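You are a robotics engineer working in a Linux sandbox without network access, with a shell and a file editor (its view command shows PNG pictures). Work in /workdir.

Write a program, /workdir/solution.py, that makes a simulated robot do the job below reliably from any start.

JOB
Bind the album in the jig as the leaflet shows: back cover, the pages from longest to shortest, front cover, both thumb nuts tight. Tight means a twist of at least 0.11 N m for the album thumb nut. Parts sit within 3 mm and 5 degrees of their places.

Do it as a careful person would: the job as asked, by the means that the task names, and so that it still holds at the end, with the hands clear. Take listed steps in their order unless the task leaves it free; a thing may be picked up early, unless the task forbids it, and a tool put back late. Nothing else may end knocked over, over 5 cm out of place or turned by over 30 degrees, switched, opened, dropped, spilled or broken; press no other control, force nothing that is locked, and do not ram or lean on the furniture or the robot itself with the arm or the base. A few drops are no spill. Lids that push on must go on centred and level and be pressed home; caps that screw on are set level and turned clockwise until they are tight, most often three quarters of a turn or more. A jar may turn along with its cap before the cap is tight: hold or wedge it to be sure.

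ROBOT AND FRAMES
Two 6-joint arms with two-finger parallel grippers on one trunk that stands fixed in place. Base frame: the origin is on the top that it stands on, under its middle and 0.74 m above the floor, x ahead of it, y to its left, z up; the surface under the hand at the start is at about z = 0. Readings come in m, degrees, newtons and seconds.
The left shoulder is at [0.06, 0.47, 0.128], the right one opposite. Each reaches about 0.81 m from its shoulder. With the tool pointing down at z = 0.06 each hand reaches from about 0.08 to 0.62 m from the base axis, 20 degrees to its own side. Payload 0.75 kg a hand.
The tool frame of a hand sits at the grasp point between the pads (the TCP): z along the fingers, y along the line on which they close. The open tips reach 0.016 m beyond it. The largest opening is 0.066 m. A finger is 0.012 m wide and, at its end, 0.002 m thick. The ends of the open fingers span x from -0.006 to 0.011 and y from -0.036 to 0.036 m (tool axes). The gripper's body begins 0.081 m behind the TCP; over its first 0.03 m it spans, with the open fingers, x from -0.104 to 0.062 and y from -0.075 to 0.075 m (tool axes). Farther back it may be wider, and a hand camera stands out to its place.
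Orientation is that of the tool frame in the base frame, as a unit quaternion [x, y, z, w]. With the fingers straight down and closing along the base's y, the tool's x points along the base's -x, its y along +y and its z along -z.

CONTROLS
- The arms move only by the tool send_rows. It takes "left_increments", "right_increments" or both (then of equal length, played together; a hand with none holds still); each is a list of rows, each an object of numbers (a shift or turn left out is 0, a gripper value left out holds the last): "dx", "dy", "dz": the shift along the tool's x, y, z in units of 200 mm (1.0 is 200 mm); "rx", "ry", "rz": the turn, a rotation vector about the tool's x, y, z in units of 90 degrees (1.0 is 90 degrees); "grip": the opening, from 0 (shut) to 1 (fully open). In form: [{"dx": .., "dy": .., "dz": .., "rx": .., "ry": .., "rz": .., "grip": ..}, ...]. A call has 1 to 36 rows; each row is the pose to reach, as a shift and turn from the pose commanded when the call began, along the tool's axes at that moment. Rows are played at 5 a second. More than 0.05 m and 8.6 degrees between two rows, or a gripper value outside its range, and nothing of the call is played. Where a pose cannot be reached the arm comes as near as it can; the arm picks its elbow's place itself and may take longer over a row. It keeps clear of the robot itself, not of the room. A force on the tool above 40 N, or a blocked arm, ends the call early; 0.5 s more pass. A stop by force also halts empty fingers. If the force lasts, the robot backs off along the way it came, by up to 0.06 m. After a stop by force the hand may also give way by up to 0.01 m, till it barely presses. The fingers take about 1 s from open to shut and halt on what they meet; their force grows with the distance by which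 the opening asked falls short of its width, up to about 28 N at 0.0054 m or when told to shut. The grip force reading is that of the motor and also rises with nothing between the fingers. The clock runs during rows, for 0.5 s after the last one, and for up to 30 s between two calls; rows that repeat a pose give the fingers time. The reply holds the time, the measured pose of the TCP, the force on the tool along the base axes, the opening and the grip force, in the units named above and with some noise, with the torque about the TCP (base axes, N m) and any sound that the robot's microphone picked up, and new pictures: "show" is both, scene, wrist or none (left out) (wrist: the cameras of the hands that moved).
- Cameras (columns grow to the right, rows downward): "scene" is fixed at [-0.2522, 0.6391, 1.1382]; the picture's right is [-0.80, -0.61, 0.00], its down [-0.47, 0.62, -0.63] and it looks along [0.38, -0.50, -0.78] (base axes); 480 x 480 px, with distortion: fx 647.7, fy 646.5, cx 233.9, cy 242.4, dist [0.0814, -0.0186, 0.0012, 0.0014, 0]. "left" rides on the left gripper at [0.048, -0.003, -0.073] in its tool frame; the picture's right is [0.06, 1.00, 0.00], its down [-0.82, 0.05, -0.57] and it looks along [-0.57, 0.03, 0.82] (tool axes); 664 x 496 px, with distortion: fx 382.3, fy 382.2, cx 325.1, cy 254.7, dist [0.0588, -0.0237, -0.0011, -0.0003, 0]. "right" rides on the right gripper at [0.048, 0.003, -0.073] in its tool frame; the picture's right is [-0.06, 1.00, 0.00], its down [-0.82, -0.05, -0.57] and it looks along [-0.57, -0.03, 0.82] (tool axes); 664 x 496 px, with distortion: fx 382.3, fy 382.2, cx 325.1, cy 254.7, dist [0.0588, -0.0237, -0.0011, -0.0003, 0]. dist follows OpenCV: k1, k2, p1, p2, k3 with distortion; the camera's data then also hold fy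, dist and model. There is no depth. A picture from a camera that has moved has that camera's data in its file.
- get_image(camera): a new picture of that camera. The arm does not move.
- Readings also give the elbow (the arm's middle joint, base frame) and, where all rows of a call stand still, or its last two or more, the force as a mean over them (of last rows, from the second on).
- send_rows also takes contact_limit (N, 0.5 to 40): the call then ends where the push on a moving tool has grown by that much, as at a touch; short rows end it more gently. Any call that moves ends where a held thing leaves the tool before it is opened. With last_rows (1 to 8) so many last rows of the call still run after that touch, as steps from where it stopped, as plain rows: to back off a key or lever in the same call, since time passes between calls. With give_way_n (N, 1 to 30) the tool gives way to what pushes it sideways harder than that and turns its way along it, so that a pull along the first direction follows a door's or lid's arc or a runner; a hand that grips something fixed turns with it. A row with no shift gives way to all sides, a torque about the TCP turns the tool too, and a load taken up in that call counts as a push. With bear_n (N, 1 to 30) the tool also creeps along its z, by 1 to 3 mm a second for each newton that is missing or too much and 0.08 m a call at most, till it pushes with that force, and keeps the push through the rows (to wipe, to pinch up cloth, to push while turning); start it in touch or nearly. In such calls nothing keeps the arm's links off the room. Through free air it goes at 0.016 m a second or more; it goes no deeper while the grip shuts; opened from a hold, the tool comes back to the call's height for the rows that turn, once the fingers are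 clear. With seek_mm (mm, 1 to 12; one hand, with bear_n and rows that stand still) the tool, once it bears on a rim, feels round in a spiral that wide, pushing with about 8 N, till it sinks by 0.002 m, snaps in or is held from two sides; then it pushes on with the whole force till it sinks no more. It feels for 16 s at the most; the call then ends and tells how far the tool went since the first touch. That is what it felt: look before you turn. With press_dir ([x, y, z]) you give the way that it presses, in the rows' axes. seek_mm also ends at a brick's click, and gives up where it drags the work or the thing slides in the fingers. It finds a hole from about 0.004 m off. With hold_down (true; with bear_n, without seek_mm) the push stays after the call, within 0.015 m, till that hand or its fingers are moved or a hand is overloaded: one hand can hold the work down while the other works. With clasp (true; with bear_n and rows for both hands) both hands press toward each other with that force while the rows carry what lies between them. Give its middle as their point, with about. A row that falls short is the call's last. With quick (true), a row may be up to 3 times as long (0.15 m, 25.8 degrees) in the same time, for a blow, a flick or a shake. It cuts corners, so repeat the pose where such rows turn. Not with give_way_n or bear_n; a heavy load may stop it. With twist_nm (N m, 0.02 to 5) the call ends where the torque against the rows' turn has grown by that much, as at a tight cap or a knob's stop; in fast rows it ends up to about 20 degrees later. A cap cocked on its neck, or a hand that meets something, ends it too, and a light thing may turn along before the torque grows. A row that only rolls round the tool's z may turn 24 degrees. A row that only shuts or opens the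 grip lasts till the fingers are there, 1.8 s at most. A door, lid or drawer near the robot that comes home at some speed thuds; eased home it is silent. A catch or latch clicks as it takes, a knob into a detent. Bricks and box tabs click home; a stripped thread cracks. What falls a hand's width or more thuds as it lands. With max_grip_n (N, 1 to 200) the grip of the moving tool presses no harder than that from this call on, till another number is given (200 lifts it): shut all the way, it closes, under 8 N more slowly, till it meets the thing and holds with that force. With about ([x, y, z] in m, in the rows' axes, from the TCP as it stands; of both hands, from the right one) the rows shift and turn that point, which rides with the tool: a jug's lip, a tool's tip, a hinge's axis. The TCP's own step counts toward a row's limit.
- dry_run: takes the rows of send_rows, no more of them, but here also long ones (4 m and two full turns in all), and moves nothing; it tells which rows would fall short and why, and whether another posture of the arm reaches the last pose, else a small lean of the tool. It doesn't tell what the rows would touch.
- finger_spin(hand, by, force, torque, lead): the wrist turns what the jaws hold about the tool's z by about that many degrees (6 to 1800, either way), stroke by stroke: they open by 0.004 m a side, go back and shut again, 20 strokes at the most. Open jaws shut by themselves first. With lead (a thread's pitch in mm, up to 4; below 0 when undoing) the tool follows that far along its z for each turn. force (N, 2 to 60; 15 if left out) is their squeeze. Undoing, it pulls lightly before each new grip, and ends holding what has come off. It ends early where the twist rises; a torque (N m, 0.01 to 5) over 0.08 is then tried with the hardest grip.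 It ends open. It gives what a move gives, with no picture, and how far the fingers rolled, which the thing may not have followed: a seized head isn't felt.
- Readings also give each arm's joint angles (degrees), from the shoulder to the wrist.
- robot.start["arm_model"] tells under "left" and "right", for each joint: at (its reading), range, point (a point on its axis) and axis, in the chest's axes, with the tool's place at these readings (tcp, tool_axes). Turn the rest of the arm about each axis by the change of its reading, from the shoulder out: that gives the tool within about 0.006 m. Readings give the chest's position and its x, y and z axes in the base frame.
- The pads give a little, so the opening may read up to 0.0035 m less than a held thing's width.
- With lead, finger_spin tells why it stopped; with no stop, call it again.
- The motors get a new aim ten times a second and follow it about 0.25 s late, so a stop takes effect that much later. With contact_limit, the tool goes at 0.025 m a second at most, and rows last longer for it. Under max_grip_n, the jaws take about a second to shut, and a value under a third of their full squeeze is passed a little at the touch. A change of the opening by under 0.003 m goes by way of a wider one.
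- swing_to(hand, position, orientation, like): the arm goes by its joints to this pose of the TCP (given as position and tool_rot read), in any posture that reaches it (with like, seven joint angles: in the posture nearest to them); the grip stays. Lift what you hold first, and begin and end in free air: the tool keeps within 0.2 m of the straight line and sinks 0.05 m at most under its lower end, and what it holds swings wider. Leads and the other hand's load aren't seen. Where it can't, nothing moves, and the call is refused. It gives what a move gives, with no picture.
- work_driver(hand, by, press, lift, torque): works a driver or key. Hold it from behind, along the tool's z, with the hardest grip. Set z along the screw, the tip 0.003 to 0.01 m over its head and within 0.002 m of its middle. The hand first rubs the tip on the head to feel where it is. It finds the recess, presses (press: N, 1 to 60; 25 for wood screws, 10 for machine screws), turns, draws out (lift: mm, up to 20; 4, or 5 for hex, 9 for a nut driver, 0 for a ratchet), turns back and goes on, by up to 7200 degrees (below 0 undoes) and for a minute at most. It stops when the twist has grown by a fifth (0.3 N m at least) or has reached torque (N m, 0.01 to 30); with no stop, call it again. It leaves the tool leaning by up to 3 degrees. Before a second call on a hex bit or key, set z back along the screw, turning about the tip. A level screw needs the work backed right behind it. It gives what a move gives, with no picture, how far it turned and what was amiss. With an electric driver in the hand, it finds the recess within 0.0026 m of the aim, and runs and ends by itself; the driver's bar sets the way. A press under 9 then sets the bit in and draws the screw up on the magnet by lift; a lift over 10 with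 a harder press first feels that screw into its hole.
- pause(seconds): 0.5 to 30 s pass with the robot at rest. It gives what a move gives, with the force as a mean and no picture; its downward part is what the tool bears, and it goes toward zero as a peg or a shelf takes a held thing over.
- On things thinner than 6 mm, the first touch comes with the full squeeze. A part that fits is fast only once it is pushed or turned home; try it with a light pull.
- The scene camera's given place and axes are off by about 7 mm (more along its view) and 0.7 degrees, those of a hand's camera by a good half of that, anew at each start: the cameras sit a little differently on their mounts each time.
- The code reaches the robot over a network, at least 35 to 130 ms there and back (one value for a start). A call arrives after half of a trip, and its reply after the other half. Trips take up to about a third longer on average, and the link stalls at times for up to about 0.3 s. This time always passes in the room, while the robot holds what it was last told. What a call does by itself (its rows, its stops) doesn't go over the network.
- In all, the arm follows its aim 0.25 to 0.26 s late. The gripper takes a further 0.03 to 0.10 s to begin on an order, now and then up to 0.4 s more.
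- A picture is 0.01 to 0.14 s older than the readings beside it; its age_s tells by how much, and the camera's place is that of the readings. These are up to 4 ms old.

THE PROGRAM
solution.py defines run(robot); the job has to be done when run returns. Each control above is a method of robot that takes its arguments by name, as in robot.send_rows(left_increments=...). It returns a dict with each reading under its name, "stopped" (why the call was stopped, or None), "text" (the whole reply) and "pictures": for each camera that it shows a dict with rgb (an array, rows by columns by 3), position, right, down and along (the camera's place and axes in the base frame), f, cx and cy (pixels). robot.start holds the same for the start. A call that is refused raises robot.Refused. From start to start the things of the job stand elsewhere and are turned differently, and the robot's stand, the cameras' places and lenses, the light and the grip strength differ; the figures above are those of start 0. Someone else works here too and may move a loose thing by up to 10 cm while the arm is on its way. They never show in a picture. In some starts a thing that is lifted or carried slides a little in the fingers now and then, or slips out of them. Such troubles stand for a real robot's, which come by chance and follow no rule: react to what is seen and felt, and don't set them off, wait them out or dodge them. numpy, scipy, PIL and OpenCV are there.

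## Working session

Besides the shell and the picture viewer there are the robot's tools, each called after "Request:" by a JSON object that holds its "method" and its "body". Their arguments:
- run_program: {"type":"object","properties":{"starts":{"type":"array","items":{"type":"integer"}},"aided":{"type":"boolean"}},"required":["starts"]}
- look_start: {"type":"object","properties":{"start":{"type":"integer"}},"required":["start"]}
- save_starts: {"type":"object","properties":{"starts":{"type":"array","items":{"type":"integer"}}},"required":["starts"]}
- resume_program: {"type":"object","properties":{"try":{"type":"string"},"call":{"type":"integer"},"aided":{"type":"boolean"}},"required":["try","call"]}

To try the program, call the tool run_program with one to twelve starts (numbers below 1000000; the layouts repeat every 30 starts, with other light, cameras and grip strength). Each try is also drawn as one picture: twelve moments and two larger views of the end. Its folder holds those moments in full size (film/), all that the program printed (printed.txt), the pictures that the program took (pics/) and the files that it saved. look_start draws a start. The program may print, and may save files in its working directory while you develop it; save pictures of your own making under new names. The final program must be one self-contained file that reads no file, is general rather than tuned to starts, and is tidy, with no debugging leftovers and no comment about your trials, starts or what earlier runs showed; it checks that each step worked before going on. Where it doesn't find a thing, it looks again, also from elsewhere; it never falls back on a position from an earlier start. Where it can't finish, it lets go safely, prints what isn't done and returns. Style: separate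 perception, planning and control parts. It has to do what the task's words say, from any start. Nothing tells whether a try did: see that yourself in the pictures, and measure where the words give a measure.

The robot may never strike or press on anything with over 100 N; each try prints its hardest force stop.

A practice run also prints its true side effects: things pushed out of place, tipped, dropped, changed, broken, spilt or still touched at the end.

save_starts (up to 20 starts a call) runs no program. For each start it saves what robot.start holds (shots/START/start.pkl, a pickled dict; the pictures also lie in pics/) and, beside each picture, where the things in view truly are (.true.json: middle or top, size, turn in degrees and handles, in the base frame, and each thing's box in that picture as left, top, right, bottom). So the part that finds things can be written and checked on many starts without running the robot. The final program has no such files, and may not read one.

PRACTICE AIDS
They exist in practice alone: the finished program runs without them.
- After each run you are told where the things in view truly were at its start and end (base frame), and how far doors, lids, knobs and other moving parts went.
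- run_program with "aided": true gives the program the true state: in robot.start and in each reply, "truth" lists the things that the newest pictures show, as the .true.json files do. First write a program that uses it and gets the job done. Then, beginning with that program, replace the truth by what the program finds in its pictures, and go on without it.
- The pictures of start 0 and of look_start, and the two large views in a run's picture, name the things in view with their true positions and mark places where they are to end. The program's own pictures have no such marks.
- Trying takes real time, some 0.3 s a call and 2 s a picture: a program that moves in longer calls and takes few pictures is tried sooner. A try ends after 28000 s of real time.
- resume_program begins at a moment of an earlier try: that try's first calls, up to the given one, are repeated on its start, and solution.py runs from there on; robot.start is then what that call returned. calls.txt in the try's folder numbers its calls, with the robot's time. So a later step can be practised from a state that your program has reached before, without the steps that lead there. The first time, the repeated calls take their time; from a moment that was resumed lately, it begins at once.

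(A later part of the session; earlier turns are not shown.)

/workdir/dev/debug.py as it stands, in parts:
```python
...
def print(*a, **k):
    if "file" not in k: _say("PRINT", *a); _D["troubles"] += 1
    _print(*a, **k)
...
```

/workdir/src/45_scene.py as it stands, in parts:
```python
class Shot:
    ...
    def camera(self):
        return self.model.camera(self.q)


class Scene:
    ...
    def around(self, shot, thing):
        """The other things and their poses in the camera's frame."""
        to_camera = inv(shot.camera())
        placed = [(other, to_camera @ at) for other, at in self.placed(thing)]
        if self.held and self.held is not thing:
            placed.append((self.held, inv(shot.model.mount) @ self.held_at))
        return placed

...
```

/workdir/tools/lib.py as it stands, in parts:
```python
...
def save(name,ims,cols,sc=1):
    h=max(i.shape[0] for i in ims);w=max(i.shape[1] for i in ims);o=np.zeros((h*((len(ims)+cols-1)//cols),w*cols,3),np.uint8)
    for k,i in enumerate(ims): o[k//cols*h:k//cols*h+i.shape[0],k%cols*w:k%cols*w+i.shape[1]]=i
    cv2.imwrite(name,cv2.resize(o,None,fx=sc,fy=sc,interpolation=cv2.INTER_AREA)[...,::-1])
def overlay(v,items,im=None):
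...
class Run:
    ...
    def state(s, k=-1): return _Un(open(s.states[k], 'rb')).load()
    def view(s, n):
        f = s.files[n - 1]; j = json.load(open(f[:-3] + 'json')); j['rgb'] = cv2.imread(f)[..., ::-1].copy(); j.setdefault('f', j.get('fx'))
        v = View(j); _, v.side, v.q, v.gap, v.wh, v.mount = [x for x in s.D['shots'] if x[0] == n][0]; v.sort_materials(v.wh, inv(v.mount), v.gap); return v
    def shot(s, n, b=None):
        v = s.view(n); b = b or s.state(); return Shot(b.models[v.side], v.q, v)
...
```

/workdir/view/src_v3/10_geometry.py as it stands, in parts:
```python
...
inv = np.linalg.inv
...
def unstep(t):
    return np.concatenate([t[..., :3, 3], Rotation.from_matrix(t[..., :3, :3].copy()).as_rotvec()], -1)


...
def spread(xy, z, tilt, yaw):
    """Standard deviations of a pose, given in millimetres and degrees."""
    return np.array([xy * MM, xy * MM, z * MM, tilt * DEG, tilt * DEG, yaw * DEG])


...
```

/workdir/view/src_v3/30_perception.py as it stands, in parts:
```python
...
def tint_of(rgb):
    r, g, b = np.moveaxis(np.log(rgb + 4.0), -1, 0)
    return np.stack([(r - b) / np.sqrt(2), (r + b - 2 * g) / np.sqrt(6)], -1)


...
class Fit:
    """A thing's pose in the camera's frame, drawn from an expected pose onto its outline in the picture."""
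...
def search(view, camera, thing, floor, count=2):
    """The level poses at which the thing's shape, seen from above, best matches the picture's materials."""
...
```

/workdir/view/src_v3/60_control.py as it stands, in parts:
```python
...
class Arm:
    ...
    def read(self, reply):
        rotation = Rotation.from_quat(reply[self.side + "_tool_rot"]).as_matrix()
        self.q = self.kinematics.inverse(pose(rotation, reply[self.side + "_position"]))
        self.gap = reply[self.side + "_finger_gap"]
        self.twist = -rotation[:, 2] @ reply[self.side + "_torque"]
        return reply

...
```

View /workdir/view/m.png

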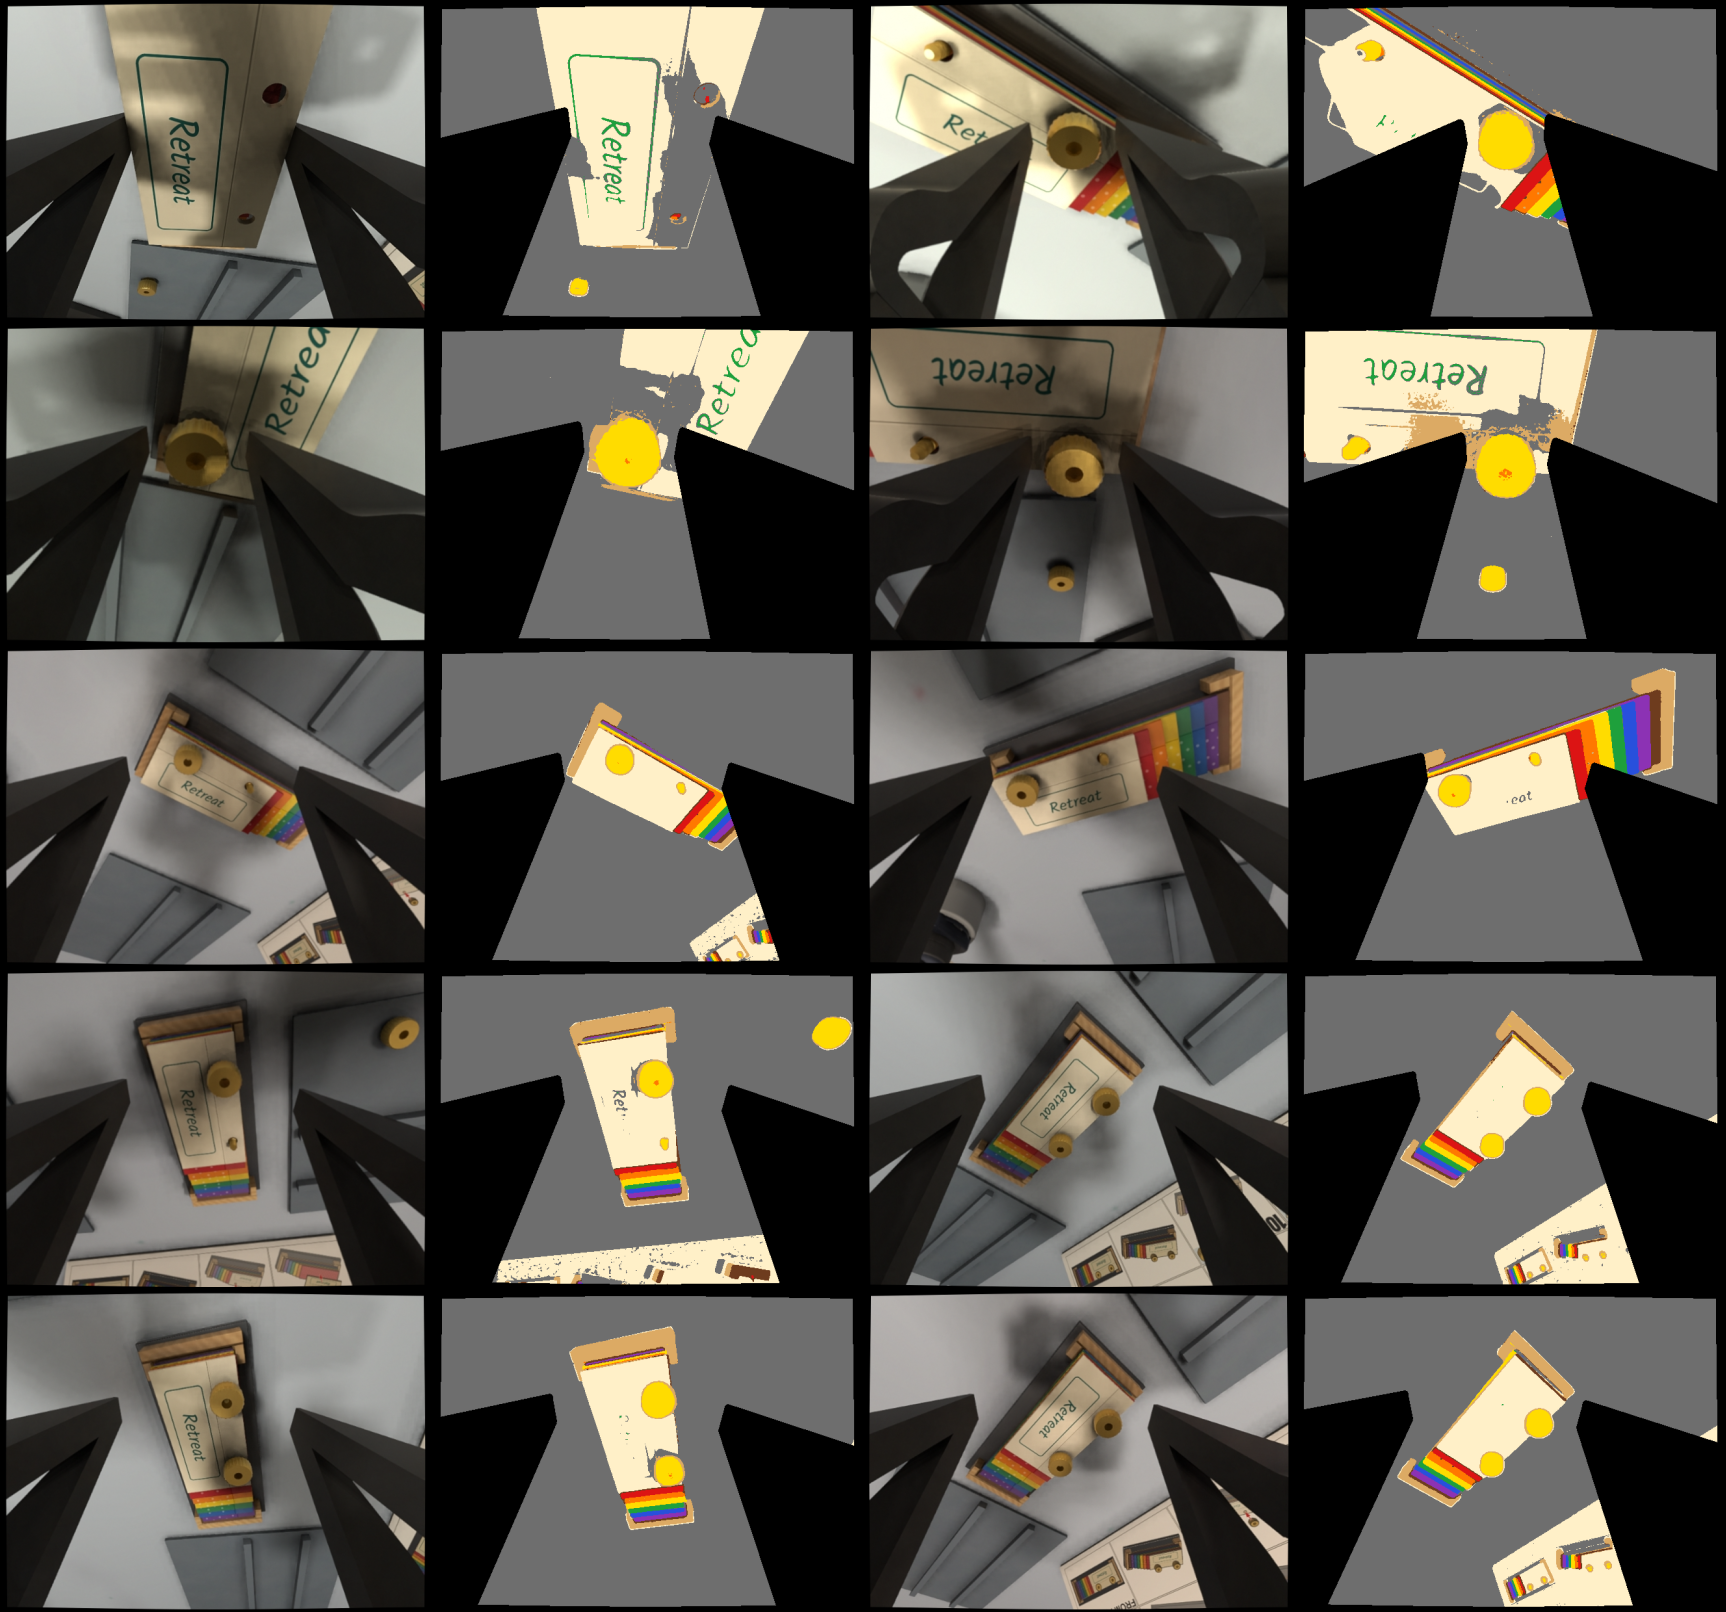

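```bash
cd /workdir && cat > /tmp/t.py <<'EOF'
exec(open('tools/lib.py').read())
ims=[]
for s,ns in ((63,(89,90,91,92)),(62,(117,118,119)),(86,(105,106,107)),(65,(86,87,88))):
    r=Run('032_start%d'%s); b=r.state(-1); sc=b.scene; th=sc.album
    for n in ns:
        sh=r.shot(n,b); cam=sh.camera(); oth=sc.around(sh,th)
        for score,rough in search(sh.view,cam,th,th.seat,2):
            f=Fit(sh.view,th,inv(cam)@rough,spread(6,2,1,6),oth,(20,12,6,3,2))
            print(s,n,'score %.2f'%score,unstep(inv(th.pose)@rough)/spread(1,1,1,1),'%.2f %d'%(f.share,f.count),unstep(inv(th.pose)@cam@f.at)/spread(1,1,1,1))
            ims.append(overlay(sh.view,[(th,f.at,oth)])); break
save('view/m.png',ims,4,0.65)
EOF
python3 /tmp/t.py
```

```text
63 89 score 0.38 [-3.94 -0.97  0.04 -0.    0.01 -0.14] 0.99 110 [-1.38 -0.03 -0.32  0.25 -0.2  -0.51]
63 90 score 0.37 [-3.93  1.53  0.04 -0.    0.01 -0.14] 1.00 124 [-1.29 -0.4  -0.55  0.05 -0.51 -0.47]
63 91 score 0.32 [228.65  35.96   0.    -0.     0.01  -6.14] 0.33 20 [232.49  29.63   0.91  -0.06   0.51 -18.92]
63 92 score 0.34 [-1.44 -0.98  0.04 -0.    0.01 -0.14] 0.98 63 [-1.03 -0.36  0.32  0.23 -0.07 -0.51]
65 86 score 0.34 [-5.88 -2.29 -0.   -0.   -0.    0.13] 0.88 100 [-0.17  0.3  -0.57  0.06  0.2  -0.16]
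65 88 score 0.34 [-0.89  0.22 -0.   -0.   -0.    0.13] 0.94 116 [ 0.02  0.27 -0.59  0.9   0.3  -0.07]
```

View /workdir/view/m.png

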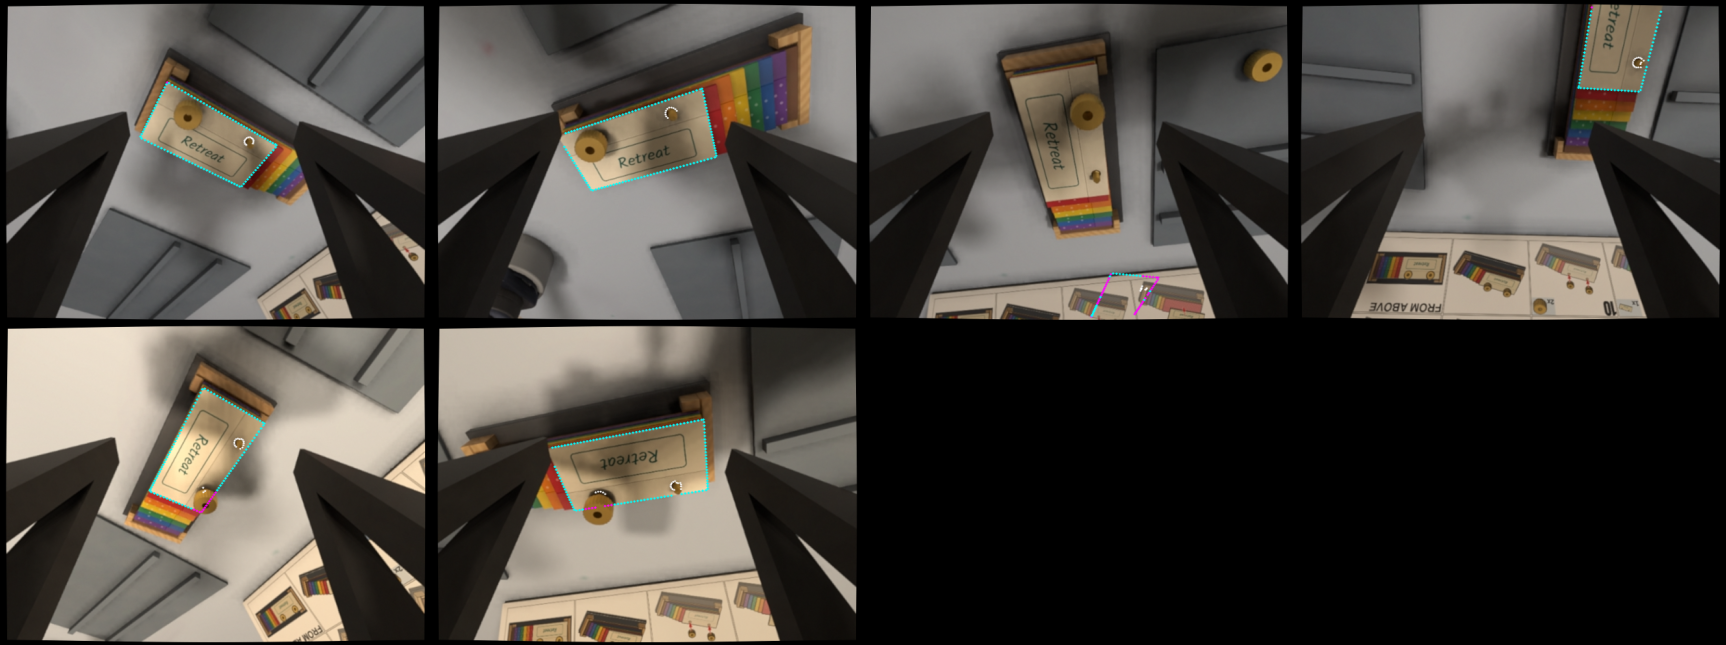

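```bash
cd /workdir && cat > /tmp/t.py <<'EOF'
exec(open('tools/lib.py').read())
r=Run('032_start65'); v=r.view(85); sm=cv2.GaussianBlur(v.rgb,(0,0),2)
for x,y in ((15,100),(20,150),(60,185),(100,150),(130,200),(40,215),(300,400),(330,330),(280,305),(500,40),(600,150),(250,150)): print((x,y),sm[y,x],tint_of(sm[y,x])-v.wh[:2])
r=Run('032_start61'); v=r.view(72); sm=cv2.GaussianBlur(v.rgb,(0,0),2)
for x,y in ((400,250),(390,330),(380,150),(215,230)): print((x,y),sm[y,x],tint_of(sm[y,x])-v.wh[:2])
r=Run('032_start63'); v=r.view(88); sm=cv2.GaussianBlur(v.rgb,(0,0),2)
for x,y in ((210,170),(370,130),(300,100),(200,30)): print((x,y),sm[y,x],tint_of(sm[y,x])-v.wh[:2])
EOF
python3 /tmp/t.py; for s in 61 62; do grep -B12 -A3 "PRINT the first thumb" runs/032_start$s/log.txt | cut -c1-200; done; grep -B22 "PRINT the yellow" runs/032_start70/log.txt | cut -c1-200
```

```text
(15, 100) [252.36 252.25 238.78] [0.01 0.01]
(20, 150) [254.81 254.94 241.86] [0.01 0.01]
(60, 185) [253.3  253.88 237.93] [0.01 0.  ]
(100, 150) [237.58 219.35 172.11] [ 0.19 -0.03]
(130, 200) [235.65 218.23 171.88] [ 0.19 -0.03]
(40, 215) [233.87 237.28 223.46] [0. 0.]
(300, 400) [234.99 238.8  226.1 ] [-0.  0.]
(330, 330) [217.69 220.15 207.53] [0. 0.]
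(280, 305) [253.97 254.25 235.52] [ 0.02 -0.  ]
(500, 40) [175.54 178.19 166.61] [ 0.01 -0.  ]
(600, 150) [186.71 189.58 178.06] [ 0. -0.]
(250, 150) [204.01 188.32 146.86] [ 0.2  -0.04]
(400, 250) [58.52 52.04 39.5 ] [ 0.25 -0.04]
(390, 330) [67.9  61.42 47.82] [ 0.23 -0.04]
(380, 150) [73.36 66.23 50.48] [ 0.24 -0.04]
(215, 230) [58.02 52.36 39.31] [ 0.25 -0.05]
(210, 170) [70.79 57.38 41.68] [ 0.32 -0.04]
(370, 130) [44.3  40.85 30.6 ] [ 0.21 -0.07]
(300, 100) [76.57 66.24 51.16] [ 0.24 -0.04]
(200, 30) [123.71 107.7   84.99] [ 0.23 -0.04]
[673.7 c433 p82]   noticed [('front cover', array([288.25, -47.29,  44.69, -90.19,   0.  ]))] misfits [0.69]
[673.7 c433 p82]   album [288.25 -47.29  44.48 -90.2    0.25]
[673.7 c433 p82] PICK first thumb nut left [198.64 116.65  20.24 -88.79   0.  ] grip [  0.77   0.   -21.35   0.    -5.     0.  ] cost 0.1 lean 0
[676.5 c434 p82]   move l to [198.36 117.37 111.59 111.41   5.  ] err [ 1.05 -0.27 -1.05 -0.29 -0.45  0.12] F [2.6, -6.7, 0.2]
[677.6 c436 p83]   find first thumb nut pic 83 False
[677.6 c436 p83]   posts [ 0.25 -0.61  0.37 -0.57]
[677.6 c436 p83]     fit front cover 0.99 89/92 d [ 1.55  0.72 -0.56 -0.09  0.26  0.25] sd [1.33 0.82 0.82 0.39 0.31 0.41]
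[677.6 c436 p83]     fit first thumb nut 0.06 2/34 d [-0.13 -2.89 -0.08  0.05 -0.   -0.  ] sd [0.64 0.79 1.98 1.   1.   3.  ]
[677.6 c436 p83]     fit second thumb nut 0.80 70/36 d [-0.35  0.18  0.85 -0.07  0.01 -0.09] sd [0.17 0.22 0.61 0.69 0.7  2.94]
[677.6 c436 p83]     fit post 0.93 13/14 d [-0.14 -0.19 -0.01  0.   -0.    0.  ] sd [0.22 0.17 0.1  0.1  0.1  0.1 ]
[677.6 c436 p83]     fit post 0.93 13/14 d [-0.51 -0.16 -0.02  0.   -0.01 -0.  ] sd [0.28 0.18 0.1  0.1  0.1  0.1 ]
[677.6 c436 p83]   noticed [('front cover', array([288.27, -47.34,  44.69, -90.15,   0.01]))] misfits [1.88 0.4 ]
[677.6 c436 p83] PRINT the first thumb nut is not seen where it was
[679.8 c437 p83]   move l to [176.65 172.58 170.   111.41   0.  ] err [-0.48  0.42 -1.32  0.15  0.02 -0.09] F [2.8, -5.4, 0.4]
[680.9 c439 p84]   find first thumb nut pic 84 False
[684.4 c440 p84]   move l to [222.48 160.62 140.    61.41   0.  ] err [-0.91 -0.69 -0.53 -0.07 -0.17  0.11] F [-3.2, 4.7, -1.1]
[614.8 c387 p76]     fit post 0.08 1/12 d [ 0.24  0.53 -0.   -0.    0.    0.  ] sd [0.75 0.41 0.1  0.1  0.1  0.1 ]
[614.8 c387 p76]     fit post 1.00 12/14 d [ 3.22 -0.7  -0.17  0.01  0.03 -0.  ] sd [0.44 0.26 0.09 0.1  0.1  0.1 ]
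[614.8 c387 p76]   noticed [('front cover', array([332.14, 106.38,  44.65, -88.79,   0.02]))] misfits [2.89 1.5 ]
[616.9 c388 p76]   move r to [ 260.8  -145.86   55.57 -121.78   20.  ] err [ 0.07 -0.81  2.49  0.14 -0.12  0.13] F [-0.1, 1.8, 3.0]
[618.0 c390 p77]   find first thumb nut pic 77 False
[618.0 c390 p77]   posts [ 0.78 -0.11  0.38 -0.23]
[618.0 c390 p77]     fit front cover 0.94 72/76 d [ 3.27 -0.72 -1.23  0.51 -0.41 -0.88] sd [2.81 1.21 0.61 0.39 0.25 0.7 ]
[618.0 c390 p77]     fit first thumb nut 0.00 0/50 d [-0. -0. -0. -0.  0.  0.] sd [4. 4. 2. 1. 1. 3.]
[618.0 c390 p77]     fit first thumb nut 0.84 61/50 d [ 6.89  0.09 -0.72  0.43 -0.2   0.05] sd [0.37 0.14 0.32 0.58 0.65 1.  ]
[618.0 c390 p77]     fit post 0.08 1/12 d [ 0.31  0.74 -0.   -0.01  0.   -0.  ] sd [0.75 0.41 0.1  0.1  0.1  0.1 ]
[618.0 c390 p77]     fit post 0.25 3/12 d [ 0.45  0.55 -0.01 -0.    0.   -0.  ] sd [0.72 0.4  0.1  0.1  0.1  0.1 ]
[618.0 c390 p77]   noticed [('front cover', array([332.25, 106.18,  44.64, -88.82,   0.03]))] misfits [3.38]
[618.0 c390 p77] PRINT the first thumb nut is not seen where it was
[620.7 c391 p77]   move r to [ 260.86 -146.83   96.8  -121.91   20.2 ] err [-0.32 -1.4  -0.35  0.26  0.17  0.29] F [0.2, -1.1, -3.5]
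[622.3 c392 p77]   move r to [ 230.91 -194.18  170.   -121.78    0.  ] err [-1.12 -1.1   1.01  0.09 -0.55 -0.31] F [-0.7, 0.3, -4.4]
[623.4 c394 p78]   find first thumb nut pic 78 [ 303.6  -192.01    5.71    2.59    0.  ]
[387.4 c223 p45]     fit yellow page 1.00 178/178 d [-0.08 -0.23  0.13  0.43  0.23  0.04] sd [0.14 0.04 0.1  0.36 0.13 0.05]
[387.4 c223 p45]   noticed [] misfits [1.62]
[389.4 c224 p45]   move r to [ 335.14 -449.97   48.51  175.5     5.  ] err [-0.    1.31 -0.16 -0.37  0.21  0.01] F [0.7, 1.0, 1.8]
[390.6 c225 p45]   move r to [ 335.14 -449.97   41.55  175.5     5.  ] err [-0.42  1.33  0.19 -0.42  0.1   0.07] F [0.8, 1.1, 2.3]
[390.6 c225 p45]   lowered, left 0.2
[391.8 c226 p45]   move r to [ 335.14 -449.97   35.14  175.5     5.  ] err [ 0.25 -0.15  0.34  0.    0.06  0.16] F [0.9, -0.1, 2.1]
[393.1 c227 p45]   move r to [ 335.14 -449.97   28.55  175.5     5.  ] err [ 0.64 -0.3   0.12 -0.05 -0.05  0.23] F [0.3, 0.5, 2.5]
[393.1 c227 p45]   lowered, left 0.1
[394.8 c228 p45]   opening r 0 -> 0.0548 22.9
[396.2 c229 p45]   move r to [ 335.5  -450.38   48.18  175.27    5.06] err [-0.99 -0.49 -0.38 -0.01  0.11  0.37] F [-1.7, 0.4, -4.2]
[397.3 c231 p46]     fit yellow page 1.00 156/157 d [ 0.5  -0.15  0.29  0.37  0.06  0.02] sd [0.09 0.04 0.06 0.23 0.07 0.04]
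[397.3 c231 p46]   held True [ -1.24   0.22 -12.36   0.33   4.9    0.27]
[399.5 c232 p46]   move r to [ 334.69 -450.87   96.8   175.01    5.18] err [-0.93 -0.72 -1.16  0.22 -0.03 -0.07] F [-0.2, 0.7, -4.4]
[410.2 c234 p46]   move r to [252.64  41.85  95.67  55.91   6.77] err [ 3.62 -1.81  1.39 -1.39  0.3   0.04] F [-4.5, -11.5, -2.2]
[411.3 c236 p47]     fit yellow page 1.00 156/155 d [ 0.07  0.02 -0.07 -0.03 -0.06 -0.04] sd [0.1  0.04 0.06 0.23 0.08 0.04]
[411.3 c236 p47]   held True [ -1.17   0.19 -12.42   0.31   4.96   0.22]
[411.3 c236 p47]   posts [ 0.64 -0.55  0.65 -0.35]
[411.3 c236 p47]     fit green page 0.98 42/43 d [ 0.48  0.24  0.35  0.05  0.05 -0.09] sd [0.18 0.61 1.07 0.84 0.64 0.38]
[411.3 c236 p47]     fit first thumb nut 0.89 24/25 d [-0.08 -0.41  3.43  1.03 -0.26 -0.16] sd [0.34 2.34 1.12 0.82 0.86 2.97]
[411.3 c236 p47]     fit post 1.00 23/23 d [ 0.16 -0.41 -0.02  0.01  0.01 -0.  ] sd [0.06 0.1  0.1  0.1  0.1  0.1 ]
[411.3 c236 p47]   noticed [('green page', array([ 275.43,   -5.03,   32.73, -124.1 ,    0.01]))] misfits [0.98]
[411.3 c236 p47]   album [ 275.34   -5.22   33.12 -124.08    0.14]
[411.3 c236 p47] PRINT the yellow page lies badly in the fingers
```

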